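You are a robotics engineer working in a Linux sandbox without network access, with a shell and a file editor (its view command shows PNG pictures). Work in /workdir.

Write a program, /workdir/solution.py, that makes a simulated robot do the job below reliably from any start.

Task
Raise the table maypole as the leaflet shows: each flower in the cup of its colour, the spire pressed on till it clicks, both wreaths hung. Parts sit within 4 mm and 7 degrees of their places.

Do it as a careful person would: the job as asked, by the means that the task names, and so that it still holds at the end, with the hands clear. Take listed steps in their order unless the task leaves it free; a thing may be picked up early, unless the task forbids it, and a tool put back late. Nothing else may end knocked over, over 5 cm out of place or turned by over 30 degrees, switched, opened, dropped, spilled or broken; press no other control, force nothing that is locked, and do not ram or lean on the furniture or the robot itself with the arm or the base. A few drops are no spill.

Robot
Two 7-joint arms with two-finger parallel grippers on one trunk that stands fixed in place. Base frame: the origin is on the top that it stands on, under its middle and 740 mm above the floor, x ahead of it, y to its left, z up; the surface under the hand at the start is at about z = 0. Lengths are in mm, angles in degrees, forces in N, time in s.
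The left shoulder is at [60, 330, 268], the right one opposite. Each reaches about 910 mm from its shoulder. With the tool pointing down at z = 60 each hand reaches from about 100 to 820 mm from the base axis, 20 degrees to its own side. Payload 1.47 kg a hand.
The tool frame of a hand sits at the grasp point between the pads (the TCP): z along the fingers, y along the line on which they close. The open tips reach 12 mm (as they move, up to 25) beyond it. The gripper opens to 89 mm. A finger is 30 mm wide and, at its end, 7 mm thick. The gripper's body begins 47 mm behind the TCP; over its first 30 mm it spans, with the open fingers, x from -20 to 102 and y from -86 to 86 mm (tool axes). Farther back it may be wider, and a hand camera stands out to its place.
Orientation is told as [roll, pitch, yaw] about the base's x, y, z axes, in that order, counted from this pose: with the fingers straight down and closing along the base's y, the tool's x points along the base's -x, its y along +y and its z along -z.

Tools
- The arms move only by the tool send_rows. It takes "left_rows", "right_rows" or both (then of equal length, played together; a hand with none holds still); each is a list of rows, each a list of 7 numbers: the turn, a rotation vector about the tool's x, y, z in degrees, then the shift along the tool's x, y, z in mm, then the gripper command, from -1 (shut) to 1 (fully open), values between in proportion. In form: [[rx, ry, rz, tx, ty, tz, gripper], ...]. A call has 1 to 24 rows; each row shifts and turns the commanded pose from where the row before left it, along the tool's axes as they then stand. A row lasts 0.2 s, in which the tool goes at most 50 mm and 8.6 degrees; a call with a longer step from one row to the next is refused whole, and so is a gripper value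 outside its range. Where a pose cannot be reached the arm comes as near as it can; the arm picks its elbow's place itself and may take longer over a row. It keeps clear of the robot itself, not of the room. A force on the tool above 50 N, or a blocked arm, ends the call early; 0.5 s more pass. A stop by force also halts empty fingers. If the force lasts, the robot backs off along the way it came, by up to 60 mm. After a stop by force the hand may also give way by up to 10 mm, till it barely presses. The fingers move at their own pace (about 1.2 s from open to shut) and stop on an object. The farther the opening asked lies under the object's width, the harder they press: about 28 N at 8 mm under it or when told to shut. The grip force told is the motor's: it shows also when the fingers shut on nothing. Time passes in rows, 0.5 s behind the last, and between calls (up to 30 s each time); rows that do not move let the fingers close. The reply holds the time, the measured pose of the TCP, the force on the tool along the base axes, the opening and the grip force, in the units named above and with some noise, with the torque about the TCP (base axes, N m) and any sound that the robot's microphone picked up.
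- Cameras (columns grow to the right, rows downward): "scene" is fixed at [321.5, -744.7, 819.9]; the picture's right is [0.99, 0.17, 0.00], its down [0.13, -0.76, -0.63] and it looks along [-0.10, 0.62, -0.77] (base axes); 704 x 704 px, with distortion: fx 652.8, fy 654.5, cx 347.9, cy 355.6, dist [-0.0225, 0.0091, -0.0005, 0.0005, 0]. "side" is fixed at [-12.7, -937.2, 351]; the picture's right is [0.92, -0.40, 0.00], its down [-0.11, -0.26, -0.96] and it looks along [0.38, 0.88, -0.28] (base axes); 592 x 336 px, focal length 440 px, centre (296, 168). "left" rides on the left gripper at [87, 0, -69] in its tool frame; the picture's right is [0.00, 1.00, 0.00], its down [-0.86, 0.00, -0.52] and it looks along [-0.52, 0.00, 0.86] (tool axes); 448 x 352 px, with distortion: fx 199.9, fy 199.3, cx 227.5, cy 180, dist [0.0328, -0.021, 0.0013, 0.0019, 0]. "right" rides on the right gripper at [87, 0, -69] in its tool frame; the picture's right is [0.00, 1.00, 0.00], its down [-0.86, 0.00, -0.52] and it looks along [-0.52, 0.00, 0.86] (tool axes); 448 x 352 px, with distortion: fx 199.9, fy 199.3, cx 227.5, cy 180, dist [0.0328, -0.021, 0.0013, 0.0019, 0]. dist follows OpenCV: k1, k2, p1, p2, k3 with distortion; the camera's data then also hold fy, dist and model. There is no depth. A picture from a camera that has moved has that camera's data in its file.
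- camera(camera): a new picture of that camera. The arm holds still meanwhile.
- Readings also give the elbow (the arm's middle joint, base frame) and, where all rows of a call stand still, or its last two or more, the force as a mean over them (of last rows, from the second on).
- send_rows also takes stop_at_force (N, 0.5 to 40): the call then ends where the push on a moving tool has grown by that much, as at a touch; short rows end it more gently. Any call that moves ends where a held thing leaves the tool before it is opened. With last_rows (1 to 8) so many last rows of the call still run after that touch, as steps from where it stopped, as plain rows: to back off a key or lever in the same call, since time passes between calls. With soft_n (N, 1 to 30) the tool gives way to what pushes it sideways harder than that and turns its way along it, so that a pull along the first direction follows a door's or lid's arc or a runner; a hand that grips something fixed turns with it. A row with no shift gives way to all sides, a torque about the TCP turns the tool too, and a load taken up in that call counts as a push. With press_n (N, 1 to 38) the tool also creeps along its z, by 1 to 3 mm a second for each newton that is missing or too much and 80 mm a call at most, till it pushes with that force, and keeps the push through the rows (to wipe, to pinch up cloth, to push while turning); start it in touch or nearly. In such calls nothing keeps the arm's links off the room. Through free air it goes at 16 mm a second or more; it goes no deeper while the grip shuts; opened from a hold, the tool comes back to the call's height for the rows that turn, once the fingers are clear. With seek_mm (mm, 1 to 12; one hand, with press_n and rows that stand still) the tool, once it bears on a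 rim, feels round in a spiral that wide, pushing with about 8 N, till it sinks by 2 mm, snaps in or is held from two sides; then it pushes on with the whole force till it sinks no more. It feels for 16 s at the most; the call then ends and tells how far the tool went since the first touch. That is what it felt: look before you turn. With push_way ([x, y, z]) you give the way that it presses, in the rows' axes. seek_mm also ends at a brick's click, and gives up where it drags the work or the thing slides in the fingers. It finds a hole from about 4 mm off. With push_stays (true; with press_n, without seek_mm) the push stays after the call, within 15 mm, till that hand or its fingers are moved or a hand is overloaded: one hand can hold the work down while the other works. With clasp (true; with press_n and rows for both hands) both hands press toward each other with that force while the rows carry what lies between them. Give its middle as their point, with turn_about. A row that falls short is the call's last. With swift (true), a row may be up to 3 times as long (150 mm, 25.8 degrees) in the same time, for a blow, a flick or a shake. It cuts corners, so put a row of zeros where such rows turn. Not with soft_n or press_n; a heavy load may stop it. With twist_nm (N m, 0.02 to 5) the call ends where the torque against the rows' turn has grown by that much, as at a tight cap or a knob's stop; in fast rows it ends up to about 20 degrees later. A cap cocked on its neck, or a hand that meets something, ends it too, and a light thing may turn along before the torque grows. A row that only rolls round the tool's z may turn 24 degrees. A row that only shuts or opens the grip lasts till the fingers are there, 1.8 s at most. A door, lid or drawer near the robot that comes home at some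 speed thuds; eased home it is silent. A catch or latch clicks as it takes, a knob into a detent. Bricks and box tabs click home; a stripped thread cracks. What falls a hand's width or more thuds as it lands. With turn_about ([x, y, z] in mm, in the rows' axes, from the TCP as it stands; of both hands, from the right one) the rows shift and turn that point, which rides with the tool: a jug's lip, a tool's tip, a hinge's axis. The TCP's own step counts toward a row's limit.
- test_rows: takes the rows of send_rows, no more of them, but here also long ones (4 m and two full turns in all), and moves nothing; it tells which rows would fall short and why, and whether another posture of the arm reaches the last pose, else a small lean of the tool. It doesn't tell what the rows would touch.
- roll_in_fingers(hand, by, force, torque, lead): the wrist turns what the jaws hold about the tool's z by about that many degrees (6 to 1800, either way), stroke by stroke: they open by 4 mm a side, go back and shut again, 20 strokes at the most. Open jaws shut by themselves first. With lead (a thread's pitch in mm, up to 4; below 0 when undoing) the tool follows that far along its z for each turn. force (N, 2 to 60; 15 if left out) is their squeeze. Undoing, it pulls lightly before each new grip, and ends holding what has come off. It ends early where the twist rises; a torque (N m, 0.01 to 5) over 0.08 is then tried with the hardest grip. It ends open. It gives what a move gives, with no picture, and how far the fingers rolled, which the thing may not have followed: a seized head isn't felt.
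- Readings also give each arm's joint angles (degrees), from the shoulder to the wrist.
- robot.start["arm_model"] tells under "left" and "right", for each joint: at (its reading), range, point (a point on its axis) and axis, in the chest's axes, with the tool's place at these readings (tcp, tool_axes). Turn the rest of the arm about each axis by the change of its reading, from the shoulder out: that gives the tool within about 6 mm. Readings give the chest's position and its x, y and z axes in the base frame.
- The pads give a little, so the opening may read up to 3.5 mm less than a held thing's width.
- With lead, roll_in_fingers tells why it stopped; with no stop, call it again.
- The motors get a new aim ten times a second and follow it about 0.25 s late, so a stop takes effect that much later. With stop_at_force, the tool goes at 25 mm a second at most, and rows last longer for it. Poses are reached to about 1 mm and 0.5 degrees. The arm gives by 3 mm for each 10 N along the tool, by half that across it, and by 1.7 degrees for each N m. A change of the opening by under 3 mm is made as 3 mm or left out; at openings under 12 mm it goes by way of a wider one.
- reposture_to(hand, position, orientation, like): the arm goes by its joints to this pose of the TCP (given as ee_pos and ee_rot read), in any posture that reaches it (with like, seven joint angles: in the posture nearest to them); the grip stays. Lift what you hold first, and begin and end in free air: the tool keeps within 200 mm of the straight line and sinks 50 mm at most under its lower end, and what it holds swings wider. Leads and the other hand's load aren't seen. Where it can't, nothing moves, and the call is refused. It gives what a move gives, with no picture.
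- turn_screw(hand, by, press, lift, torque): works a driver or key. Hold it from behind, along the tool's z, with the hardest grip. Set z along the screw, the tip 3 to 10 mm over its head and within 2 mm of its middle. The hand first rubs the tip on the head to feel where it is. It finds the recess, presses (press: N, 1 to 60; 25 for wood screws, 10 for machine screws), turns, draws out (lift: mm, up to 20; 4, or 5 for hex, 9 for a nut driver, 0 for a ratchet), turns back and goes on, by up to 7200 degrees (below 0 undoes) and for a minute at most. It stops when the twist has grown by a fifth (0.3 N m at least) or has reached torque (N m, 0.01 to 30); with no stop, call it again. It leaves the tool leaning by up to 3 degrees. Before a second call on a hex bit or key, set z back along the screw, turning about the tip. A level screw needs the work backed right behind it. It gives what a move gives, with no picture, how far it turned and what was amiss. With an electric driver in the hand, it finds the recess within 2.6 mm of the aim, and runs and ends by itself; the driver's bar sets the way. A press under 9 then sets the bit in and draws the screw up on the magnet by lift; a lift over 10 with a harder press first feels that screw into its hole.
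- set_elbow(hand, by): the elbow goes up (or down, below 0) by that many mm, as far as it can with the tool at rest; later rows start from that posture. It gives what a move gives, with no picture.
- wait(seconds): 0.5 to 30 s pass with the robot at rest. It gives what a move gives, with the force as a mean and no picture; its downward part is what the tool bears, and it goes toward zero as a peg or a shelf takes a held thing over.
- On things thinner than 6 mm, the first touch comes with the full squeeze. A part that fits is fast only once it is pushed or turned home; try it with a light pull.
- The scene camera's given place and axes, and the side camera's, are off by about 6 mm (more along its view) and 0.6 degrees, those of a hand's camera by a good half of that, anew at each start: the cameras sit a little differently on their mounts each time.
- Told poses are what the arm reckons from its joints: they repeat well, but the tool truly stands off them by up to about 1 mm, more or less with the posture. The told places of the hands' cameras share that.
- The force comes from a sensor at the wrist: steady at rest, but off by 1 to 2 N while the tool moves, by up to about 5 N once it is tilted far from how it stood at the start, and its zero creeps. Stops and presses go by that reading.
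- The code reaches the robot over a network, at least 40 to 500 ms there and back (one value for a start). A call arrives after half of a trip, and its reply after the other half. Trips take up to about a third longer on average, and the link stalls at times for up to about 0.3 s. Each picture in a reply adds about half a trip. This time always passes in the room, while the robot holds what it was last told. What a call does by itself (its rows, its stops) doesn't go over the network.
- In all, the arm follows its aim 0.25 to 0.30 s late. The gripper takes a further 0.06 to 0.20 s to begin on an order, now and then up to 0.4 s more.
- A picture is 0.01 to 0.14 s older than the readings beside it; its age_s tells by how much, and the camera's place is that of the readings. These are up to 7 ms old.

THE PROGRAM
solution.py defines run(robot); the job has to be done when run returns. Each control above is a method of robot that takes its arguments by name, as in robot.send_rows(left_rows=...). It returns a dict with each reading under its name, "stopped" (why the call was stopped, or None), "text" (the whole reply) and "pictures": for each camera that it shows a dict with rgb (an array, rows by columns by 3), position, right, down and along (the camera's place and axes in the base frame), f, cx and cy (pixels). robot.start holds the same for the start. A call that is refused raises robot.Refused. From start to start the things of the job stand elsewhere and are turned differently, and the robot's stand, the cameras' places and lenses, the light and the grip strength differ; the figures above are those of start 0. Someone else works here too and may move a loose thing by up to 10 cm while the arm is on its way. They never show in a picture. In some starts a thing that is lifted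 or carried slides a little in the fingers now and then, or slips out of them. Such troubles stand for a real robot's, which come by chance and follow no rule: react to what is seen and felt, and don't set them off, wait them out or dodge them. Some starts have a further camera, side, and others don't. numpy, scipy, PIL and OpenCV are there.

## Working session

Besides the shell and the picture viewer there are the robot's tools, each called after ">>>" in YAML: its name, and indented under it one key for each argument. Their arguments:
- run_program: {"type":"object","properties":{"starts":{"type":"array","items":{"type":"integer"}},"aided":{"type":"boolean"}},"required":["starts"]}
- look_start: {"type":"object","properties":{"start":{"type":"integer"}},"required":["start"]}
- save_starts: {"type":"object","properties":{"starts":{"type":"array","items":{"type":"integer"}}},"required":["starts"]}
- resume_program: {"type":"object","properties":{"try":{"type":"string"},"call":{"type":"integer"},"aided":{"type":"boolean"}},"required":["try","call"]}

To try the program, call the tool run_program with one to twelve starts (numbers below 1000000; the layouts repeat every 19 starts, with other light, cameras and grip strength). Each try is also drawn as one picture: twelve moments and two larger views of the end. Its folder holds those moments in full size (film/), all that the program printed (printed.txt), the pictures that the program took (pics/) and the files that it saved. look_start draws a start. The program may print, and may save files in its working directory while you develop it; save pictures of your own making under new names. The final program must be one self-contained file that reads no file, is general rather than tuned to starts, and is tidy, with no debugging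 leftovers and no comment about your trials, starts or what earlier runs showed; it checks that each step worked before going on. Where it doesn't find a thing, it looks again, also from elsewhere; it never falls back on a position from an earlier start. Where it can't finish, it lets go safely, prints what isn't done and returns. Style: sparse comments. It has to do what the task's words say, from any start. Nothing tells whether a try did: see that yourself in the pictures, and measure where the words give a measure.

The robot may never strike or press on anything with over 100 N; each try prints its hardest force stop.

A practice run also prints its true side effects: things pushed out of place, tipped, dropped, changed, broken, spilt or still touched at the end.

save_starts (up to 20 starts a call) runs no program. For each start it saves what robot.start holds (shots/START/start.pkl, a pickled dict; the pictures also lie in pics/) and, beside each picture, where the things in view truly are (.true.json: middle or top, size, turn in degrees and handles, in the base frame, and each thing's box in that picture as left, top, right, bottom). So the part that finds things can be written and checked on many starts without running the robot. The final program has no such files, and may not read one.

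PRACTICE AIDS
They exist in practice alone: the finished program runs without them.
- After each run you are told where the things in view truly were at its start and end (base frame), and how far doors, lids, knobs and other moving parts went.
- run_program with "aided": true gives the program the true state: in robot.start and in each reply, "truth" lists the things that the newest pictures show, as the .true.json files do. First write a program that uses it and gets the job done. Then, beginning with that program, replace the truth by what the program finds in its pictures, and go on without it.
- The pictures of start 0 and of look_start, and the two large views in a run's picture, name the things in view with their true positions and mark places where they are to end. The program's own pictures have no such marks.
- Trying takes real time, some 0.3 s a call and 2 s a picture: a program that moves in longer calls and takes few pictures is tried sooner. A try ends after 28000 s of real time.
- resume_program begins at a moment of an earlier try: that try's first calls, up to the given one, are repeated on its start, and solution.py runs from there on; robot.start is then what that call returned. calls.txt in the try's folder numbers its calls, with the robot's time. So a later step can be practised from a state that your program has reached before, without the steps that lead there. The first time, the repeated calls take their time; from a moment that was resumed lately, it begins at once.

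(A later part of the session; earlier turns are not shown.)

>>> run_program:
  starts: [1,2,3,6,10,11,12,13,14,15,16,17]
  aided: true

```text
start 1: the program ran to its end; ended at 1045 s after 622 calls; force stops 0; side effects: none; picture: runs/020_start1/film.png
truly, at the start (base frame, mm): maypole foot middle [319.0, -155.0, 22.0], turned 172.0 degrees; white wooden flower middle [410.0, 138.0, 32.0], turned -31.0 degrees; blue wooden flower middle [289.0, 114.0, 32.0], turned -85.0 degrees; yellow wooden flower middle [223.0, 99.0, 32.0], turned 10.0 degrees; red wooden flower middle [162.0, -25.0, 23.0], turned 5.0 degrees; purple wooden flower middle [274.0, 55.0, 32.0], turned 167.0 degrees; orange wooden flower middle [314.0, 196.0, 32.0], turned 103.0 degrees; pink wooden flower middle [7.0, 227.0, 23.0], turned 132.0 degrees; maypole mast middle [176.0, -468.0, 25.0], turned -180.0 degrees; crossbar middle [245.0, -465.0, 45.0], turned -90.0 degrees; wooden wreath middle [335.0, -410.0, 37.0], turned -90.0 degrees; wooden wreath middle [335.0, -520.0, 37.0], turned -90.0 degrees; maypole spire middle [254.0, 272.0, 19.0], turned -160.0 degrees; maypole leaflet middle [546.0, -165.0, 133.0], turned -90.0 degrees; flower board middle [290.0, 135.0, 12.0], turned -90.0 degrees; left sixth garden window middle [780.0, -369.0, 229.0], turned to 0.0 degrees (shut 0.0, open 70.0)
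truly, at the end (base frame, mm): maypole foot middle [319.0, -155.0, 22.0], turned 172.0 degrees; white wooden flower middle [328.0, -98.0, 44.0], turned -69.0 degrees; blue wooden flower middle [280.0, -113.0, 44.0], turned -128.0 degrees; yellow wooden flower middle [262.0, -160.0, 44.0], turned 52.0 degrees; red wooden flower middle [287.0, -203.0, 44.0], turned 51.0 degrees; purple wooden flower middle [337.0, -211.0, 44.0], turned 112.0 degrees; orange wooden flower middle [374.0, -176.0, 44.0], turned 52.0 degrees; pink wooden flower middle [370.0, -126.0, 44.0], turned -9.0 degrees; maypole mast middle [319.0, -155.0, 124.0], turned 173.0 degrees; crossbar middle [319.0, -155.0, 187.0], turned 172.0 degrees; wooden wreath middle [397.0, -167.0, 147.0], turned -9.0 degrees; wooden wreath middle [241.0, -145.0, 147.0], turned -9.0 degrees; maypole spire middle [319.0, -155.0, 253.0], turned 96.0 degrees; pole board middle [290.0, -465.0, 27.0], turned -90.0 degrees; left sixth garden window middle [780.0, -369.0, 229.0], turned to 0.0 degrees (shut 0.0, open 70.0); maypole leaflet middle [546.0, -165.0, 133.0], turned -90.0 degrees
truly, parts that move: left sixth garden window turns from 0 (shut) to 70 (open) degrees: 0 at the start, 0 to 0 on the way, 0 at the end; right fifth garden window turns from 0 (shut) to 70 (open) degrees: 0 at the start, 0 to 0 on the way, 0 at the end; cake box left back ear turns from 90 (shut) to 0 (open) degrees: 0 at the start, 0 to 0 on the way, 0 at the end; cake box left front ear turns from 90 (shut) to 0 (open) degrees: -0 at the start, -0 to -0 on the way, -0 at the end
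The maypole stands.

start 2: the simulator could not run this start; take another

start 3: the program ran to its end; ended at 1189 s after 730 calls; force stops 0; side effects: none; picture: runs/020_start3/film.png
truly, at the start (base frame, mm): maypole foot middle [405.0, -171.0, 22.0], turned -160.0 degrees; white wooden flower middle [443.0, 60.0, 32.0], turned 26.0 degrees; blue wooden flower middle [331.0, 84.0, 32.0], turned -110.0 degrees; yellow wooden flower middle [386.0, 32.0, 32.0], turned 87.0 degrees; red wooden flower middle [59.0, 91.0, 23.0], turned -158.0 degrees; purple wooden flower middle [396.0, 106.0, 32.0], turned 18.0 degrees; orange wooden flower middle [352.0, 283.0, 23.0], turned -141.0 degrees; pink wooden flower middle [77.0, 9.0, 23.0], turned 92.0 degrees; maypole mast middle [284.0, -467.0, 25.0], turned 179.0 degrees; crossbar middle [354.0, -466.0, 45.0], turned -91.0 degrees; wooden wreath middle [445.0, -413.0, 37.0], turned -91.0 degrees; wooden wreath middle [442.0, -523.0, 37.0], turned -91.0 degrees; maypole spire middle [519.0, 95.0, 19.0], turned 50.0 degrees; flower board middle [411.0, 133.0, 12.0], turned -91.0 degrees; maypole leaflet middle [661.0, -172.0, 133.0], turned -91.0 degrees; pole board middle [398.0, -467.0, 27.0], turned -91.0 degrees
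truly, at the end (base frame, mm): maypole foot middle [405.0, -171.0, 22.0], turned -160.0 degrees; white wooden flower middle [386.0, -116.0, 44.0], turned 21.0 degrees; blue wooden flower middle [351.0, -153.0, 44.0], turned -160.0 degrees; yellow wooden flower middle [357.0, -203.0, 44.0], turned 140.0 degrees; red wooden flower middle [400.0, -229.0, 44.0], turned 81.0 degrees; purple wooden flower middle [447.0, -211.0, 44.0], turned 20.0 degrees; orange wooden flower middle [463.0, -163.0, 44.0], turned -161.0 degrees; pink wooden flower middle [436.0, -121.0, 44.0], turned 140.0 degrees; maypole mast middle [405.0, -171.0, 124.0], turned -160.0 degrees; crossbar middle [405.0, -170.0, 187.0], turned -159.0 degrees; wooden wreath middle [479.0, -143.0, 147.0], turned 20.0 degrees; wooden wreath middle [330.0, -200.0, 147.0], turned 21.0 degrees; maypole spire middle [405.0, -171.0, 253.0], turned 49.0 degrees; pole board middle [399.0, -467.0, 27.0], turned -91.0 degrees
truly, parts that move: left sixth garden window turns from 0 (shut) to 70 (open) degrees: 0 at the start, 0 to 0 on the way, 0 at the end; right fifth garden window turns from 0 (shut) to 70 (open) degrees: 0 at the start, 0 to 0 on the way, 0 at the end
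a part has come off
The maypole stands.

start 6: the program ran to its end; ended at 1064 s after 673 calls; force stops 0; side effects: none; picture: runs/020_start6/film.png
truly, at the start (base frame, mm): maypole foot middle [391.0, -67.0, 22.0], turned 172.0 degrees; white wooden flower middle [413.0, 281.0, 32.0], turned -171.0 degrees; blue wooden flower middle [321.0, 242.0, 32.0], turned 5.0 degrees; yellow wooden flower middle [416.0, 154.0, 32.0], turned -80.0 degrees; red wooden flower middle [273.0, 210.0, 32.0], turned -99.0 degrees; purple wooden flower middle [301.0, 115.0, 32.0], turned 27.0 degrees; orange wooden flower middle [466.0, 195.0, 32.0], turned 24.0 degrees; pink wooden flower middle [156.0, 142.0, 23.0], turned 155.0 degrees; maypole mast middle [286.0, -359.0, 25.0], turned 179.0 degrees; crossbar middle [355.0, -357.0, 45.0], turned -91.0 degrees; wooden wreath middle [446.0, -304.0, 37.0], turned -91.0 degrees; wooden wreath middle [444.0, -414.0, 37.0], turned -91.0 degrees; maypole spire middle [521.0, 297.0, 19.0], turned 29.0 degrees; maypole leaflet middle [662.0, -64.0, 133.0], turned -91.0 degrees; pole board middle [400.0, -358.0, 27.0], turned -91.0 degrees; flower board middle [412.0, 242.0, 12.0], turned -91.0 degrees
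truly, at the end (base frame, mm): maypole foot middle [391.0, -67.0, 22.0], turned 172.0 degrees; white wooden flower middle [399.0, -10.0, 44.0], turned 172.0 degrees; blue wooden flower middle [351.0, -25.0, 44.0], turned -68.0 degrees; yellow wooden flower middle [332.0, -72.0, 44.0], turned -68.0 degrees; red wooden flower middle [359.0, -115.0, 44.0], turned -68.0 degrees; purple wooden flower middle [409.0, -122.0, 44.0], turned -9.0 degrees; orange wooden flower middle [445.0, -88.0, 44.0], turned -8.0 degrees; pink wooden flower middle [441.0, -38.0, 44.0], turned 52.0 degrees; maypole mast middle [391.0, -67.0, 124.0], turned -8.0 degrees; crossbar middle [391.0, -67.0, 187.0], turned 172.0 degrees; wooden wreath middle [469.0, -79.0, 147.0], turned -9.0 degrees; wooden wreath middle [312.0, -57.0, 147.0], turned -8.0 degrees; maypole spire middle [391.0, -67.0, 253.0], turned 37.0 degrees; pole board middle [400.0, -358.0, 27.0], turned -91.0 degrees; flower board middle [412.0, 242.0, 12.0], turned -91.0 degrees
truly, parts that move: right fifth garden window turns from 0 (shut) to 70 (open) degrees: 0 at the start, 0 to 0 on the way, 0 at the end; cake box back wall turns from 90 (shut) to 0 (open) degrees: -0 at the start, -0 to -0 on the way, -0 at the end; cake box left back ear turns from 90 (shut) to 0 (open) degrees: 0 at the start, 0 to 0 on the way, 0 at the end; cake box left side turns from 90 (shut) to 0 (open) degrees: 0 at the start, 0 to 0 on the way, 0 at the end; left sixth garden window turns from 0 (shut) to 70 (open) degrees: 0 at the start, 0 to 0 on the way, 0 at the end
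the pink flower slipped from the fingers
The maypole stands.

start 10: the program ran to its end; ended at 1195 s after 778 calls; force stops 0; side effects: none; picture: runs/020_start10/film.png
truly, at the start (base frame, mm): maypole foot middle [412.0, -136.0, 22.0], turned -73.0 degrees; white wooden flower middle [423.0, 271.0, 32.0], turned -2.0 degrees; blue wooden flower middle [326.0, 170.0, 32.0], turned -41.0 degrees; yellow wooden flower middle [343.0, 60.0, 32.0], turned -74.0 degrees; red wooden flower middle [256.0, 327.0, 32.0], turned -88.0 degrees; purple wooden flower middle [280.0, 95.0, 32.0], turned -90.0 degrees; orange wooden flower middle [491.0, 335.0, 23.0], turned 144.0 degrees; pink wooden flower middle [334.0, 275.0, 32.0], turned -17.0 degrees; maypole mast middle [276.0, -418.0, 25.0], turned -180.0 degrees; crossbar middle [345.0, -415.0, 45.0], turned -90.0 degrees; wooden wreath middle [435.0, -360.0, 37.0], turned -90.0 degrees; wooden wreath middle [435.0, -470.0, 37.0], turned -90.0 degrees; maypole spire middle [533.0, 217.0, 18.0], turned 15.0 degrees; maypole leaflet middle [646.0, -115.0, 133.0], turned -90.0 degrees; flower board middle [390.0, 185.0, 12.0], turned -90.0 degrees; pole board middle [390.0, -415.0, 27.0], turned -90.0 degrees
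truly, at the end (base frame, mm): maypole foot middle [412.0, -136.0, 22.0], turned -73.0 degrees; white wooden flower middle [357.0, -152.0, 44.0], turned -73.0 degrees; blue wooden flower middle [391.0, -189.0, 44.0], turned -14.0 degrees; yellow wooden flower middle [441.0, -186.0, 44.0], turned -74.0 degrees; red wooden flower middle [469.0, -144.0, 44.0], turned -73.0 degrees; purple wooden flower middle [455.0, -96.0, 44.0], turned -73.0 degrees; orange wooden flower middle [408.0, -78.0, 44.0], turned 46.0 degrees; pink wooden flower middle [365.0, -102.0, 44.0], turned -73.0 degrees; maypole mast middle [413.0, -136.0, 124.0], turned -74.0 degrees; crossbar middle [413.0, -136.0, 187.0], turned -73.0 degrees; wooden wreath middle [390.0, -60.0, 147.0], turned -73.0 degrees; wooden wreath middle [435.0, -214.0, 147.0], turned -74.0 degrees; maypole spire middle [413.0, -136.0, 253.0], turned 45.0 degrees; pole board middle [390.0, -415.0, 27.0], turned -90.0 degrees; flower board middle [390.0, 185.0, 12.0], turned -90.0 degrees
truly, parts that move: left sixth garden window turns from 0 (shut) to 70 (open) degrees: 0 at the start, 0 to 0 on the way, 0 at the end; right fifth garden window turns from 0 (shut) to 70 (open) degrees: 0 at the start, 0 to 0 on the way, 0 at the end
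The maypole stands.

start 11: the program ran to its end; ended at 1154 s after 685 calls; force stops 0; side effects: none; picture: runs/020_start11/film.png
truly, at the start (base frame, mm): maypole foot middle [327.0, -66.0, 22.0], turned -167.0 degrees; white wooden flower middle [445.0, 335.0, 32.0], turned -173.0 degrees; blue wooden flower middle [325.0, 207.0, 32.0], turned -115.0 degrees; yellow wooden flower middle [358.0, 113.0, 32.0], turned 14.0 degrees; red wooden flower middle [236.0, 317.0, 32.0], turned -18.0 degrees; purple wooden flower middle [382.0, 197.0, 32.0], turned 14.0 degrees; orange wooden flower middle [435.0, 190.0, 32.0], turned -72.0 degrees; pink wooden flower middle [250.0, 221.0, 32.0], turned 44.0 degrees; maypole mast middle [276.0, -368.0, 25.0], turned -180.0 degrees; crossbar middle [345.0, -365.0, 45.0], turned -90.0 degrees; wooden wreath middle [435.0, -310.0, 37.0], turned -90.0 degrees; wooden wreath middle [435.0, -420.0, 37.0], turned -90.0 degrees; maypole spire middle [433.0, 280.0, 19.0], turned 171.0 degrees; maypole leaflet middle [646.0, -65.0, 133.0], turned -90.0 degrees; flower board middle [390.0, 235.0, 12.0], turned -90.0 degrees; pole board middle [390.0, -365.0, 27.0], turned -90.0 degrees
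truly, at the end (base frame, mm): maypole foot middle [327.0, -66.0, 22.0], turned -167.0 degrees; white wooden flower middle [315.0, -9.0, 44.0], turned 133.0 degrees; blue wooden flower middle [275.0, -40.0, 44.0], turned -168.0 degrees; yellow wooden flower middle [275.0, -91.0, 44.0], turned 72.0 degrees; red wooden flower middle [314.0, -122.0, 44.0], turned 12.0 degrees; purple wooden flower middle [364.0, -111.0, 44.0], turned -47.0 degrees; orange wooden flower middle [385.0, -66.0, 44.0], turned -107.0 degrees; pink wooden flower middle [364.0, -20.0, 44.0], turned 12.0 degrees; maypole mast middle [327.0, -66.0, 124.0], turned -167.0 degrees; crossbar middle [327.0, -65.0, 187.0], turned -167.0 degrees; wooden wreath middle [403.0, -46.0, 147.0], turned 13.0 degrees; wooden wreath middle [251.0, -84.0, 147.0], turned 13.0 degrees; maypole spire middle [327.0, -66.0, 253.0], turned 20.0 degrees; pole board middle [390.0, -365.0, 27.0], turned -90.0 degrees; flower board middle [390.0, 235.0, 12.0], turned -90.0 degrees
truly, parts that move: right fifth garden window turns from 0 (shut) to 70 (open) degrees: 0 at the start, 0 to 0 on the way, 0 at the end; left sixth garden window turns from 0 (shut) to 70 (open) degrees: 0 at the start, 0 to 0 on the way, 0 at the end
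The maypole stands.

start 12: the simulator could not run this start; take another

start 13: the program ran to its end; ended at 1079 s after 690 calls; force stops 0; side effects: none; picture: runs/020_start13/film.png
truly, at the start (base frame, mm): maypole foot middle [328.0, -64.0, 22.0], turned 172.0 degrees; white wooden flower middle [477.0, 173.0, 32.0], turned -162.0 degrees; blue wooden flower middle [280.0, 205.0, 32.0], turned -90.0 degrees; yellow wooden flower middle [311.0, 140.0, 32.0], turned 134.0 degrees; red wooden flower middle [172.0, 78.0, 23.0], turned -162.0 degrees; purple wooden flower middle [324.0, 231.0, 32.0], turned -170.0 degrees; orange wooden flower middle [535.0, 255.0, 32.0], turned -97.0 degrees; pink wooden flower middle [328.0, 274.0, 32.0], turned -76.0 degrees; maypole mast middle [276.0, -368.0, 25.0], turned -180.0 degrees; crossbar middle [345.0, -365.0, 45.0], turned -90.0 degrees; wooden wreath middle [435.0, -310.0, 37.0], turned -90.0 degrees; wooden wreath middle [435.0, -420.0, 37.0], turned -90.0 degrees; maypole spire middle [482.0, 319.0, 19.0], turned -113.0 degrees; flower board middle [390.0, 235.0, 12.0], turned -90.0 degrees; maypole leaflet middle [646.0, -65.0, 133.0], turned -90.0 degrees; pole board middle [390.0, -365.0, 27.0], turned -90.0 degrees
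truly, at the end (base frame, mm): maypole foot middle [328.0, -64.0, 22.0], turned 172.0 degrees; white wooden flower middle [335.0, -6.0, 44.0], turned 172.0 degrees; blue wooden flower middle [287.0, -22.0, 44.0], turned -127.0 degrees; yellow wooden flower middle [270.0, -69.0, 44.0], turned 172.0 degrees; red wooden flower middle [296.0, -113.0, 44.0], turned 171.0 degrees; purple wooden flower middle [346.0, -119.0, 44.0], turned 112.0 degrees; orange wooden flower middle [382.0, -85.0, 44.0], turned 173.0 degrees; pink wooden flower middle [377.0, -34.0, 44.0], turned 173.0 degrees; maypole mast middle [327.0, -64.0, 124.0], turned -8.0 degrees; crossbar middle [327.0, -64.0, 187.0], turned 172.0 degrees; wooden wreath middle [408.0, -76.0, 147.0], turned -8.0 degrees; wooden wreath middle [246.0, -54.0, 147.0], turned -8.0 degrees; maypole spire middle [327.0, -64.0, 253.0], turned 166.0 degrees; pole board middle [390.0, -365.0, 27.0], turned -90.0 degrees; flower board middle [390.0, 235.0, 12.0], turned -90.0 degrees
truly, parts that move: cake box back wall turns from 90 (shut) to 0 (open) degrees: -0 at the start, -0 to -0 on the way, -0 at the end; right fifth garden window turns from 0 (shut) to 70 (open) degrees: 0 at the start, 0 to 0 on the way, 0 at the end; left sixth garden window turns from 0 (shut) to 70 (open) degrees: 0 at the start, 0 to 0 on the way, 0 at the end
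The maypole stands.

start 14: the program ran to its end; ended at 1521 s after 921 calls; force stops 0; side effects: none; picture: runs/020_start14/film.png
truly, at the start (base frame, mm): maypole foot middle [321.0, -64.0, 22.0], turned -121.0 degrees; white wooden flower middle [405.0, 309.0, 32.0], turned 15.0 degrees; blue wooden flower middle [393.0, 163.0, 32.0], turned 139.0 degrees; yellow wooden flower middle [297.0, 218.0, 32.0], turned 26.0 degrees; red wooden flower middle [260.0, 284.0, 32.0], turned -23.0 degrees; purple wooden flower middle [292.0, 108.0, 32.0], turned -19.0 degrees; orange wooden flower middle [537.0, 236.0, 32.0], turned 144.0 degrees; pink wooden flower middle [219.0, 389.0, 23.0], turned 139.0 degrees; maypole mast middle [276.0, -368.0, 25.0], turned -180.0 degrees; crossbar middle [345.0, -365.0, 45.0], turned -90.0 degrees; wooden wreath middle [435.0, -310.0, 37.0], turned -90.0 degrees; wooden wreath middle [435.0, -420.0, 37.0], turned -90.0 degrees; maypole spire middle [469.0, 289.0, 19.0], turned 39.0 degrees; maypole leaflet middle [646.0, -65.0, 133.0], turned -90.0 degrees; flower board middle [390.0, 235.0, 12.0], turned -90.0 degrees; pole board middle [390.0, -365.0, 27.0], turned -90.0 degrees
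truly, at the end (base frame, mm): maypole foot middle [321.0, -64.0, 22.0], turned -121.0 degrees; white wooden flower middle [272.0, -34.0, 44.0], turned 59.0 degrees; blue wooden flower middle [266.0, -84.0, 44.0], turned 119.0 degrees; yellow wooden flower middle [302.0, -119.0, 44.0], turned -61.0 degrees; red wooden flower middle [352.0, -113.0, 44.0], turned -122.0 degrees; purple wooden flower middle [379.0, -69.0, 44.0], turned -61.0 degrees; orange wooden flower middle [361.0, -23.0, 44.0], turned 58.0 degrees; pink wooden flower middle [314.0, -7.0, 44.0], turned 120.0 degrees; maypole mast middle [321.0, -64.0, 124.0], turned -121.0 degrees; crossbar middle [321.0, -65.0, 187.0], turned -121.0 degrees; wooden wreath middle [362.0, 4.0, 147.0], turned -121.0 degrees; wooden wreath middle [280.0, -134.0, 147.0], turned -121.0 degrees; maypole spire middle [321.0, -64.0, 253.0], turned 36.0 degrees; pole board middle [390.0, -365.0, 27.0], turned -90.0 degrees; flower board middle [389.0, 235.0, 12.0], turned -90.0 degrees
truly, parts that move: right fifth garden window turns from 0 (shut) to 70 (open) degrees: 0 at the start, 0 to 0 on the way, 0 at the end; left sixth garden window turns from 0 (shut) to 70 (open) degrees: 0 at the start, 0 to 0 on the way, 0 at the end
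the white flower is not under the hand
the left arm fell short
the left arm was stopped: stopped in row 11 (left hand): the arm was blocked (arm near the other arm); the commanded pose is now the measured one
The maypole stands.

start 15: the program ran to its end; ended at 1293 s after 748 calls; force stops 0; side effects: none; picture: runs/020_start15/film.png
truly, at the start (base frame, mm): maypole foot middle [400.0, -168.0, 22.0], turned 46.0 degrees; white wooden flower middle [488.0, 186.0, 32.0], turned -84.0 degrees; blue wooden flower middle [387.0, 97.0, 32.0], turned -55.0 degrees; yellow wooden flower middle [309.0, 32.0, 32.0], turned 29.0 degrees; red wooden flower middle [180.0, 55.0, 23.0], turned 169.0 degrees; purple wooden flower middle [417.0, 38.0, 32.0], turned -19.0 degrees; orange wooden flower middle [428.0, 246.0, 32.0], turned 128.0 degrees; pink wooden flower middle [80.0, 214.0, 23.0], turned 156.0 degrees; maypole mast middle [276.0, -468.0, 25.0], turned -180.0 degrees; crossbar middle [345.0, -465.0, 45.0], turned -90.0 degrees; wooden wreath middle [435.0, -410.0, 37.0], turned -90.0 degrees; wooden wreath middle [435.0, -520.0, 37.0], turned -90.0 degrees; maypole spire middle [470.0, 127.0, 19.0], turned 28.0 degrees; flower board middle [390.0, 135.0, 12.0], turned -90.0 degrees; maypole leaflet middle [646.0, -165.0, 133.0], turned -90.0 degrees; pole board middle [390.0, -465.0, 27.0], turned -90.0 degrees
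truly, at the end (base frame, mm): maypole foot middle [400.0, -168.0, 22.0], turned 46.0 degrees; white wooden flower middle [441.0, -209.0, 44.0], turned -74.0 degrees; blue wooden flower middle [458.0, -161.0, 44.0], turned -74.0 degrees; yellow wooden flower middle [430.0, -118.0, 44.0], turned 105.0 degrees; red wooden flower middle [381.0, -113.0, 44.0], turned 166.0 degrees; purple wooden flower middle [345.0, -150.0, 44.0], turned -74.0 degrees; orange wooden flower middle [351.0, -199.0, 44.0], turned 46.0 degrees; pink wooden flower middle [394.0, -226.0, 44.0], turned -135.0 degrees; maypole mast middle [400.0, -168.0, 124.0], turned -135.0 degrees; crossbar middle [399.0, -168.0, 187.0], turned 45.0 degrees; wooden wreath middle [342.0, -224.0, 147.0], turned -135.0 degrees; wooden wreath middle [456.0, -110.0, 147.0], turned 46.0 degrees; maypole spire middle [400.0, -168.0, 253.0], turned 73.0 degrees; pole board middle [390.0, -465.0, 27.0], turned -90.0 degrees
truly, parts that move: left sixth garden window turns from 0 (shut) to 70 (open) degrees: 0 at the start, 0 to 0 on the way, 0 at the end; right fifth garden window turns from 0 (shut) to 70 (open) degrees: 0 at the start, 0 to 0 on the way, 0 at the end; cake box left back ear turns from 90 (shut) to 0 (open) degrees: 0 at the start, 0 to 0 on the way, 0 at the end; cake box left side turns from 90 (shut) to 0 (open) degrees: 0 at the start, 0 to 0 on the way, 0 at the end
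the fingers missed the purple flower
The maypole stands.

start 16: the program ran to its end; ended at 2805 s after 1170 calls; force stops 0; side effects: none; picture: runs/020_start16/film.png
truly, at the start (base frame, mm): maypole foot middle [271.0, -32.0, 22.0], turned -167.0 degrees; white wooden flower middle [358.0, 394.0, 32.0], turned -50.0 degrees; blue wooden flower middle [283.0, 191.0, 32.0], turned -45.0 degrees; yellow wooden flower middle [367.0, 190.0, 32.0], turned -158.0 degrees; red wooden flower middle [257.0, 409.0, 32.0], turned 149.0 degrees; purple wooden flower middle [356.0, 291.0, 32.0], turned 118.0 degrees; orange wooden flower middle [412.0, 304.0, 32.0], turned -144.0 degrees; pink wooden flower middle [38.0, 235.0, 23.0], turned -23.0 degrees; maypole mast middle [226.0, -318.0, 25.0], turned -180.0 degrees; crossbar middle [295.0, -315.0, 45.0], turned -90.0 degrees; wooden wreath middle [385.0, -260.0, 37.0], turned -90.0 degrees; wooden wreath middle [385.0, -370.0, 37.0], turned -90.0 degrees; maypole spire middle [472.0, 249.0, 19.0], turned 31.0 degrees; maypole leaflet middle [596.0, -15.0, 133.0], turned -90.0 degrees; pole board middle [340.0, -315.0, 27.0], turned -90.0 degrees; flower board middle [340.0, 285.0, 12.0], turned -90.0 degrees
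truly, at the end (base frame, mm): maypole foot middle [271.0, -32.0, 22.0], turned -167.0 degrees; white wooden flower middle [258.0, 24.0, 44.0], turned -108.0 degrees; blue wooden flower middle [218.0, -7.0, 44.0], turned -47.0 degrees; yellow wooden flower middle [218.0, -57.0, 44.0], turned -107.0 degrees; red wooden flower middle [258.0, -89.0, 44.0], turned 132.0 degrees; purple wooden flower middle [307.0, -78.0, 44.0], turned 13.0 degrees; orange wooden flower middle [329.0, -32.0, 44.0], turned 121.0 degrees; pink wooden flower middle [38.0, 235.0, 23.0], turned -23.0 degrees; maypole mast middle [226.0, -318.0, 25.0], turned -180.0 degrees; crossbar middle [295.0, -315.0, 45.0], turned -90.0 degrees; wooden wreath middle [385.0, -260.0, 37.0], turned -90.0 degrees; wooden wreath middle [385.0, -370.0, 37.0], turned -90.0 degrees; maypole spire middle [471.0, 248.0, 19.0], turned -1.0 degrees; pole board middle [340.0, -315.0, 27.0], turned -90.0 degrees; flower board middle [340.0, 285.0, 12.0], turned -90.0 degrees
truly, parts that move: left sixth garden window turns from 0 (shut) to 70 (open) degrees: 0 at the start, 0 to 0 on the way, 0 at the end; right fifth garden window turns from 0 (shut) to 70 (open) degrees: 0 at the start, 0 to 0 on the way, 0 at the end
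the red flower is not under the hand
the fingers missed the pink flower
the red flower slipped from the fingers
the fingers missed the pink flower
the fingers missed the pink flower
the fingers missed the pink flower
the fingers missed the pink flower
the fingers missed the pink flower
the fingers missed the pink flower
the fingers missed the pink flower
the fingers missed the pink flower
the fingers missed the pink flower
the fingers missed the pink flower
the fingers missed the pink flower
the fingers missed the pink flower
the fingers missed the pink flower
Not done: orange flower, pink flower, mast, crossbar, spire, wreath, wreath, the spire's click

start 17: the program ran to its end; ended at 1538 s after 849 calls; force stops 0; side effects: none; picture: runs/020_start17/film.png
truly, at the start (base frame, mm): maypole foot middle [262.0, -61.0, 22.0], turned -117.0 degrees; white wooden flower middle [248.0, 375.0, 32.0], turned 19.0 degrees; blue wooden flower middle [210.0, 227.0, 32.0], turned -41.0 degrees; yellow wooden flower middle [297.0, 227.0, 32.0], turned 34.0 degrees; red wooden flower middle [170.0, 352.0, 32.0], turned 77.0 degrees; purple wooden flower middle [308.0, 159.0, 32.0], turned 150.0 degrees; orange wooden flower middle [313.0, 312.0, 32.0], turned 50.0 degrees; pink wooden flower middle [115.0, 188.0, 23.0], turned 89.0 degrees; maypole mast middle [188.0, -361.0, 25.0], turned -180.0 degrees; crossbar middle [257.0, -358.0, 45.0], turned -90.0 degrees; wooden wreath middle [347.0, -303.0, 37.0], turned -90.0 degrees; wooden wreath middle [347.0, -413.0, 37.0], turned -90.0 degrees; maypole spire middle [448.0, 181.0, 18.0], turned -102.0 degrees; maypole leaflet middle [558.0, -57.0, 133.0], turned -90.0 degrees; flower board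 middle [300.0, 242.0, 12.0], turned -90.0 degrees; right fifth garden window middle [780.0, 318.0, 229.0], turned to 0.0 degrees (shut 0.0, open 70.0)
truly, at the end (base frame, mm): maypole foot middle [262.0, -61.0, 22.0], turned -117.0 degrees; white wooden flower middle [211.0, -35.0, 44.0], turned 2.0 degrees; blue wooden flower middle [209.0, -84.0, 44.0], turned -117.0 degrees; yellow wooden flower middle [248.0, -117.0, 44.0], turned 3.0 degrees; red wooden flower middle [297.0, -107.0, 44.0], turned 63.0 degrees; purple wooden flower middle [321.0, -63.0, 44.0], turned 122.0 degrees; orange wooden flower middle [300.0, -16.0, 44.0], turned 62.0 degrees; pink wooden flower middle [251.0, -4.0, 44.0], turned 62.0 degrees; maypole mast middle [263.0, -61.0, 124.0], turned -117.0 degrees; crossbar middle [262.0, -61.0, 187.0], turned -117.0 degrees; wooden wreath middle [298.0, 9.0, 147.0], turned -118.0 degrees; wooden wreath middle [226.0, -133.0, 147.0], turned -117.0 degrees; maypole spire middle [262.0, -61.0, 253.0], turned 15.0 degrees; pole board middle [301.0, -358.0, 27.0], turned -90.0 degrees; flower board middle [300.0, 242.0, 12.0], turned -90.0 degrees; right fifth garden window middle [780.0, 318.0, 229.0], turned to 0.0 degrees (shut 0.0, open 70.0)
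truly, parts that move: right fifth garden window turns from 0 (shut) to 70 (open) degrees: 0 at the start, 0 to 0 on the way, 0 at the end; left sixth garden window turns from 0 (shut) to 70 (open) degrees: 0 at the start, 0 to 0 on the way, 0 at the end; cake box left back ear turns from 90 (shut) to 0 (open) degrees: 0 at the start, 0 to 0 on the way, 0 at the end; cake box left side turns from 90 (shut) to 0 (open) degrees: 0 at the start, 0 to 0 on the way, 0 at the end
the fingers missed the red flower
the fingers missed the red flower
a part has come off
The maypole stands.
```

```bash
cd /workdir
grep -n -B7 "missed the pink" runs/020_start16/log.txt | cut -c1-190 | grep -v reposture | sed -n '1,8p;18,26p;100,110p'; echo; grep -c . runs/020_start16/log.txt; grep "orange flower@" runs/020_start16/log.txt | cut -c1-150 | sed -n '1,7p'
```

```text
99-  537  134 #303   miss True [ 0.3 -0.3 -1.3] [ 0.3  0.3 -0.7]
100-  544  134 #307   refit [62] 0.79/285 foot@[270. -32.  22.] err[-0.6 -0.1 -0.4] tilt 0.0/0 yaw -167/-167.0 [0.2 0.1]
101-  544  134 #307   refit [62] 0.82/89 orange flower@[329. -32.  45.] err[0.6 1.5 0.6] tilt 2.0/1 yaw -56/121.0 [0.6 8.7]
102-  544  134 #307 DONE orange flower [-0.   0.1  0.5] [ 1.9 -0.5 -9.2]
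103-  561  136 #317 find pink flower True [63, 64, 65] 0.57 0.92 pink flower@[ 38. 235.  24.] err[-0.1  0.3  0.6] tilt 0.3/0 yaw -143/-23.0
104-  561  140 #322 grip left (48, 25.5, np.float64(39.5), array([ 35.1, 228.6,  50. ,  36.5, -15.4,  67.1]), array([ 7.3, -0. , 20.2]))
105-  662  140 #341    creep False [-0.6 -0.3 53.9]
106:  667  140 #344 TROUBLE in grasp the fingers missed the pink flower
--
188- 1218  202 #596   miss True [-0.1 -0.8 -0. ] [-0.4  0.3 -0.2]
189- 1226  202 #600   refit [121] 0.72/304 foot@[270. -32.  22.] err[-1.   0.3 -0.2] tilt 0.0/0 yaw -167/-167.0 [0.2 0.1]
190- 1226  202 #600   refit [121] 0.95/88 red flower@[257. -88.  44.] err[-0.6  0.8  0.3] tilt 0.6/0 yaw 132/132.0 [0. 1.]
191- 1226  202 #600 DONE red flower [-0.1 -0.   0. ] [-0.1 -0.6 -0.6]
192- 1245  205 #612 find pink flower True [122, 123, 124] 0.58 0.94 pink flower@[ 38. 236.  24.] err[-0.   0.6  0.9] tilt 0.5/0 yaw -23/-23.0
193- 1245  208 #615 grip left (203, 25.5, np.float64(39.5), array([ 34.9, 228.6,  50.2,  37.1, -15.9,  67.3]), array([ 7.3, -0. , 20.2]))
194- 1322  208 #634    creep False [ 0.1  0.5 53.2]
195: 1328  208 #637 TROUBLE in grasp the fingers missed the pink flower
296- 2412  270 #1036   refit [190, 191, 192, 193] 0.86/403 red flower@[258. -89.  45.] err[-0.5  0.1  1. ] tilt 0.4/0 yaw 133/132.0 [0.8 0.3]
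297- 2412  270 #1036   refit [190, 191, 192, 193] 0.87/398 purple flower@[307. -78.  45.] err[-0.2 -0.3  1.1] tilt 0.1/0 yaw 74/13.0 [1.1 0.9]
298- 2412  270 #1036   refit [190, 191, 192, 193] 0.81/385 orange flower@[328. -33.  45.] err[-0.8 -0.7  0.9] tilt 0.4/0 yaw -59/121.0 [0.8 0.6]
299- 2412  270 #1036 REVIEW whi[0 0 0]1 blu[0 0 1]1 yel[1 0 0]1 red[0 0 1]0 pur[0 0 1]1 ora[0 0 1]12
300- 2428  272 #1045 find pink flower True [194, 195, 196] 0.59 0.93 pink flower@[ 38. 235.  24.] err[-0.1  0.4  0.7] tilt 0.4/0 yaw -22/-23.0
301- 2428  275 #1048 grip left (474, 25.5, np.float64(39.5), array([ 35.3, 228.7,  50. ,  36.8, -14.8,  67.6]), array([ 7.3, -0. , 20.2]))
302- 2521  275 #1067    creep False [ 0.3  0.3 53. ]
303: 2527  275 #1070 TROUBLE in grasp the fingers missed the pink flower
--
308- 2547  278 #1083   refit [198, 199, 200, 201] 0.85/398 red flower@[258. -89.  45.] err[-0.4  0.1  0.9] tilt 0.4/0 yaw 132/132.0 [0.6 0.3]
309- 2547  278 #1083   refit [198, 199, 200, 201] 0.87/400 purple flower@[307. -78.  45.] err[-0.1 -0.2  1. ] tilt 0.2/0 yaw 74/13.0 [0.9 0.7]

328
   91   95 #70 find orange flower True [16, 17, 18, 19] 0.46 0.73 orange flower@[412. 304.  31.] err[ 0.4  0.1 -0.7] tilt 1.6/0 yaw 37/-144.0
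  469  130 #264 find orange flower True [56, 57, 58] 0.63 0.90 orange flower@[412. 304.  32.] err[-0.2 -0.2  0.3] tilt 0.5/0 yaw 36/-144.0
  503  134 #283   refit [60] 0.49/115 orange flower@[328. -34.  71.] err[-1.  -0.3 -1.6] tilt 0.2/1 yaw -48/121.0 [1.6 0.2]
  537  134 #303   refit [61] 0.56/98 orange flower@[328. -32.  43.] err[-1.  -0.6 -1.1] tilt 0.4/2 yaw -48/121.0 [0.3 0.3]
  544  134 #307   refit [62] 0.82/89 orange flower@[329. -32.  45.] err[0.6 1.5 0.6] tilt 2.0/1 yaw -56/121.0 [0.6 8.7]
  689  143 #357   refit [67, 68, 69, 70] 0.81/369 orange flower@[328. -33.  45.] err[ 0.1 -0.6  0.7] tilt 0.2/0 yaw -58/121.0 [0.6 2.6]
  851  164 #434   refit [87, 88, 89, 90] 0.82/405 orange flower@[328. -33.  45.] err[ 0.1 -0.5  0.6] tilt 0.6/0 yaw -59/121.0 [0.3 1.4]
```

```bash
cd /workdir && for s in 15 17; do echo == $s; grep -B5 "fingers missed" runs/020_start$s/log.txt | cut -c1-190 | grep -v reposture; done; echo == 14; grep -B4 "TROUBLE" runs/020_start14/log.txt | grep -v "refit" | cut -c1-190; for s in 3 17; do echo == $s; grep -B7 "has come off" runs/020_start$s/log.txt | cut -c1-170; done
```

```text
== 15
  388  122 #234   refit [47] 0.92/82 red flower@[ 380. -113.   45.] err[-1.  -0.4  0.7] tilt 0.5/0 yaw -74/166.0 [0.4 0.5]
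  388  122 #234 DONE red flower [ 0.  -0.2  0.5] [-0.4  0.3 -0.1]
  401  124 #244 find purple flower True [48, 49, 50] 0.60 0.92 purple flower@[417.  38.  33.] err[-0.4 -0.4  0.6] tilt 0.5/0 yaw 41/-19.0
  401  127 #247 grip left (24, 25.5, np.float64(39.5), array([418.1,  41.5,  60.9, -19.2,   6.9,  70.9]), array([-3.9,  0. , 22.1]))
  423  127 #253    creep False [-0.5 -0.1  0.3]
  428  127 #256 TROUBLE in grasp the fingers missed the purple flower
== 17
  351  113 #207   refit [40] 0.87/88 yellow flower@[ 247. -117.   44.] err[-0.9  0.1  0.4] tilt 0.7/0 yaw 3/3.0 [0.2 0.8]
  351  113 #207 DONE yellow flower [ 0.   0.5 -0. ] [ 0.7  0.  -0. ]
  374  115 #218 find red flower True [41, 42, 43] 0.60 0.92 red flower@[170. 352.  32.] err[-0.4  0.4  0.5] tilt 0.7/0 yaw 77/77.0
  374  118 #221 grip left (48, 25.5, np.float64(39.5), array([ 174.4,  357.7,   58.9,  -28.8,   26.8, -133.4]), array([ 7.3, -0. , 20.2]))
  450  118 #236    creep False [ 0.1 -0.2 41.1]
  455  118 #239 TROUBLE in grasp the fingers missed the red flower
--
  723  138 #401   refit [69] 0.84/111 pink flower@[251.  -4.  44.] err[-0.   0.2  0.4] tilt 0.4/1 yaw 2/62.0 [0.5 0.4]
  723  138 #401 DONE pink flower [-0.   0.5  0.4] [ 0.2  0.3 -0.5]
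  739  141 #411 find red flower True [70, 71, 72] 0.61 0.92 red flower@[170. 352.  33.] err[-0.2  0.3  0.8] tilt 0.7/0 yaw 77/77.0
  739  144 #416 grip left (86, 25.5, np.float64(39.5), array([177.9, 350.3,  62.7,  11.9,  51.3, 167.2]), array([13.9, -0. , 21. ]))
  804  144 #430    creep False [-2.2 -0.9 31.3]
  808  144 #433 TROUBLE in grasp the fingers missed the red flower
== 14
   74   99 #70 find orange flower True [16, 17, 18, 19] 0.43 0.67 orange flower@[536. 237.  32.] err[-1.2  0.7 -0.5] tilt 0.3/0 yaw -155/144.0
   74  103 #70 find pink flower True [16, 17, 18, 19] 0.42 0.76 pink flower@[217. 389.  25.] err[-1.6  0.1  2.2] tilt 2.5/0 yaw -41/139.0
   86  105 #81 find white flower True [20, 21, 22] 0.62 0.97 white flower@[404. 309.  33.] err[-1.   0.1  0.8] tilt 0.7/0 yaw 135/15.0
   86  107 #83 grip left (0, 25.5, np.float64(39.5), array([404.4, 309.2,  61.8,  -0.2,   0.6,  45.5]), array([ 0. ,  0. , 22.8]))
   95  107 #86 TROUBLE in grasp the white flower is not under the hand
--
  454  139 #315   miss True [ 0.2  0.1 -0.3] [0.  0.3 0. ]
  461  139 #319 DONE orange flower [-0.5 -0.4  0.2] [-0.8 -0.4  6.6]
  486  141 #330 TROUBLE in look the left arm fell short
--
 [ 354.9 -444.5   26. ]]
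  866  191 #541    retrace right False
  866  192 #541    retrace left False
  882  193 #551    stopped send_rows stopped in row 11 (left hand): the arm was blocked (arm near the other arm); the commanded pose is now the measured one
  882  193 #551 TROUBLE in look the left arm was stopped: stopped in row 11 (left hand): the arm was blocked (arm near the other arm); the commanded pose is now the measured one
== 3
 1106  202 #676   refit [136, 137, 138, 139] 0.90/334 red flower@[ 400. -228.   45.] err[0.2 1.1 0.8] tilt 0.5/0 yaw -99/81.0 [0.5 0.9]
 1106  202 #676   refit [136, 137, 138, 139] 0.77/326 purple flower@[ 447. -210.   45.] err[0.4 0.8 0.9] tilt 0.2/0 yaw 140/20.0 [0.6 1.1]
 1106  202 #676   refit [136, 137, 138, 139] 0.92/236 orange flower@[ 463. -163.   44.] err[0.2 0.3 0.2] tilt 0.4/0 yaw -160/-161.0 [0.3 0.7]
 1106  202 #676   refit [136, 137, 138, 139] 0.78/321 pink flower@[ 436. -121.   45.] err[0.2 0.3 0.7] tilt 0.3/0 yaw -159/140.0 [0.5 0.8]
 1106  202 #676   refit [136, 137, 138, 139] 0.70/230 wreath@[ 479. -142.  147.] err[-0.1  0.8  0.3] tilt 90.1/90 yaw 21/20.0 [10.4  2. ]
 1106  202 #676   refit [136, 137, 138, 139] 0.70/235 wreath@[ 330. -199.  147.] err[0.3 1.1 0.4] tilt 90.0/90 yaw 19/21.0 [9.5 1.5]
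 1106  202 #676 REVIEW whi[0 0 0]1 blu[0 0 1]1 yel[0 0 0]1 red[0 0 0]1 pur[0 0 0]0 ora[0 0 0]0 pin[0 0 0]1 mas[1 0 0]1 spi[ 0 -1  0]0
 1106  202 #676 TROUBLE in work a part has come off
== 17
 1475  217 #813   refit [153, 154, 155, 156] 0.86/329 red flower@[ 296. -106.   45.] err[-0.8  0.6  1.1] tilt 0.3/0 yaw 63/63.0 [0.7 1. ]
 1475  217 #813   refit [153, 154, 155, 156] 0.90/289 purple flower@[319. -62.  45.] err[-1.7  0.9  1.3] tilt 0.8/0 yaw 63/122.0 [0.8 0.6]
 1475  217 #813   refit [153, 154, 155, 156] 0.81/284 orange flower@[298. -16.  45.] err[-1.7  0.   1. ] tilt 0.6/0 yaw 62/62.0 [0.6 0.6]
 1475  217 #813   refit [153, 154, 155, 156] 0.78/351 pink flower@[250.  -4.  45.] err[-1.  -0.1  1.3] tilt 0.9/0 yaw 3/62.0 [0.9 1.4]
 1475  217 #813   refit [153, 154, 155, 156] 0.75/305 wreath@[297.   9. 148.] err[-0.7  0.3  0.6] tilt 90.5/90 yaw -117/-118.0 [10.3  3.3]
 1475  217 #813   refit [153, 154, 155, 156] 0.77/285 wreath@[ 226. -133.  147.] err[-0.  -0.1  0.4] tilt 89.8/90 yaw -117/-117.0 [9.5 0.9]
 1475  217 #813 REVIEW whi[0 0 1]2 blu[0 0 1]1 yel[0 0 1]1 red[0 0 0]0 pur[0 0 1]1 ora[0 0 0]1 pin[0 0 1]1 mas[0 1 0]1 cro[ 0  0 -2]0 wre[1 0 0]1 wre[1 2 0]1
 1475  217 #813 TROUBLE in work a part has come off
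```

```bash
cd /workdir && sed -n '320,328p' runs/020_start16/calls.txt | cut -c1-330; echo; for s in 3 17; do grep -B16 "has come off" runs/020_start$s/log.txt | grep -E "foot@|mast@|crossbar@|spire@" | cut -c1-170; done; echo; grep -B1 -A3 "fell short" runs/020_start14/log.txt | cut -c1-150;  sed -n '326,332p' runs/020_start14/calls.txt | cut -c1-250; grep -B22 "stopped send_rows" runs/020_start14/log.txt | grep -v "^ \[" | cut -c1-150 | tail -14; grep -A3 "missed the purple" runs/020_start15/log.txt | head -2 | cut -c1-150; grep "find purple" runs/020_start15/log.txt | cut -c1-150
```

```text
320 570.6 s test_rows
321 571.3 s test_rows
322 572.8 s test_rows
323 575.1 s send_rows
324 579.6 s send_rows
325 580.6 s camera
326 585.5 s send_rows
327 591.4 s send_rows
328 594.0 s send_rows

 1106  202 #676   refit [136, 137, 138, 139] 0.71/892 foot@[ 406. -170.   22.] err[ 0.8  0.7 -0.1] tilt 0.1/0 yaw -160/-160.0 [0. 0.]
 1106  202 #676   refit [136, 137, 138, 139] 0.45/363 mast@[ 405. -170.  124.] err[ 0.1  1.  -0.1] tilt 0.2/0 yaw 19/-160.0 [0.2 2.8]
 1106  202 #676   refit [136, 137, 138, 139] 0.57/875 crossbar@[ 413. -167.  186.] err[ 7.6  2.6 -0.9] tilt 1.3/0 yaw -160/-159.0 [2.1 1.2]
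 1106  202 #676   refit [136, 137, 138, 139] 0.27/259 spire@[ 405. -170.  254.] err[-0.   1.5  1.4] tilt 0.2/0 yaw 19/49.0 [3.8 0.9]
 1475  217 #813   refit [153, 154, 155, 156] 0.79/973 foot@[261. -60.  22.] err[-0.8  0.5  0.2] tilt 0.0/0 yaw -117/-117.0 [0.2 0. ]
 1475  217 #813   refit [153, 154, 155, 156] 0.55/411 mast@[262. -61. 124.] err[-1.  -0.3  0. ] tilt 0.3/0 yaw 63/-117.0 [0.6 2.9]
 1475  217 #813   refit [153, 154, 155, 156] 0.83/1030 crossbar@[262. -61. 187.] err[-0.4 -0.  -0.3] tilt 0.3/0 yaw -117/-117.0 [9.2 0.2]
 1475  217 #813   refit [153, 154, 155, 156] 0.12/297 spire@[263. -62. 255.] err[ 0.6 -0.5  1.5] tilt 0.3/0 yaw 63/15.0 [1.1 0.8]

  461  139 #319 DONE orange flower [-0.5 -0.4  0.2] [-0.8 -0.4  6.6]
  486  141 #330 TROUBLE in look the left arm fell short
  501  143 #342   refit [65, 66, 67, 68] 0.75/1478 foot@[321. -64.  22.] err[-0.2 -0.3 -0.2] tilt 0.0/0 yaw -121/-121.0 [0.3 0.1]
  501  143 #342   refit [65, 66, 67, 68] 0.93/394 blue flower@[266. -84.  45.] err[0.2 0.  0.9] tilt 0.2/0 yaw 119/119.0 [0.8 0.9]
  501  143 #342   refit [65, 66, 67, 68] 0.86/399 yellow flower@[ 302. -120.   45.] err[ 0.3 -0.6  0.7] tilt 0.2/0 yaw -1/-61.0 [0.5 0.7]
326 474.6 s send_rows
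327 474.9 s camera
328 475.7 s test_rows
329 480.7 s send_rows
330 485.5 s send_rows
331 486.2 s test_rows
332 489.4 s send_rows
  866  191 #541    retrace right False
  866  192 #541    retrace left False
  882  193 #551    stopped send_rows stopped in row 11 (left hand): the arm was blocked (arm near the other arm); the commanded pose is now the measur
  428  127 #256 TROUBLE in grasp the fingers missed the purple flower
  435  127 #259    reposture left
   91   90 #72 find purple flower True [16, 17, 18, 19] 0.41 0.66 purple flower@[417.  37.  33.] err[-0.3 -1.3  1.3] tilt 0.8/0 yaw 40/-19.0
  401  124 #244 find purple flower True [48, 49, 50] 0.60 0.92 purple flower@[417.  38.  33.] err[-0.4 -0.4  0.6] tilt 0.5/0 yaw 41/-19.0
  648  144 #376 find purple flower False [70, 71, 72] 0.22 0.48 purple flower@[417.  37.  33.] err[ 31.7 -81.6  14.6] tilt 0.5/76 yaw 41/11.0
  662  146 #385 find purple flower True [73, 74, 75] 0.58 0.76 purple flower@[384. 119.  18.] err[-0.6 -0.2 -0.1] tilt 77.1/76 yaw -108/11.0
  674  148 #394 find purple flower True [76, 77, 78] 0.67 0.83 purple flower@[385. 118.  18.] err[-0.5 -1.   0.2] tilt 76.1/76 yaw 11/11.0
```

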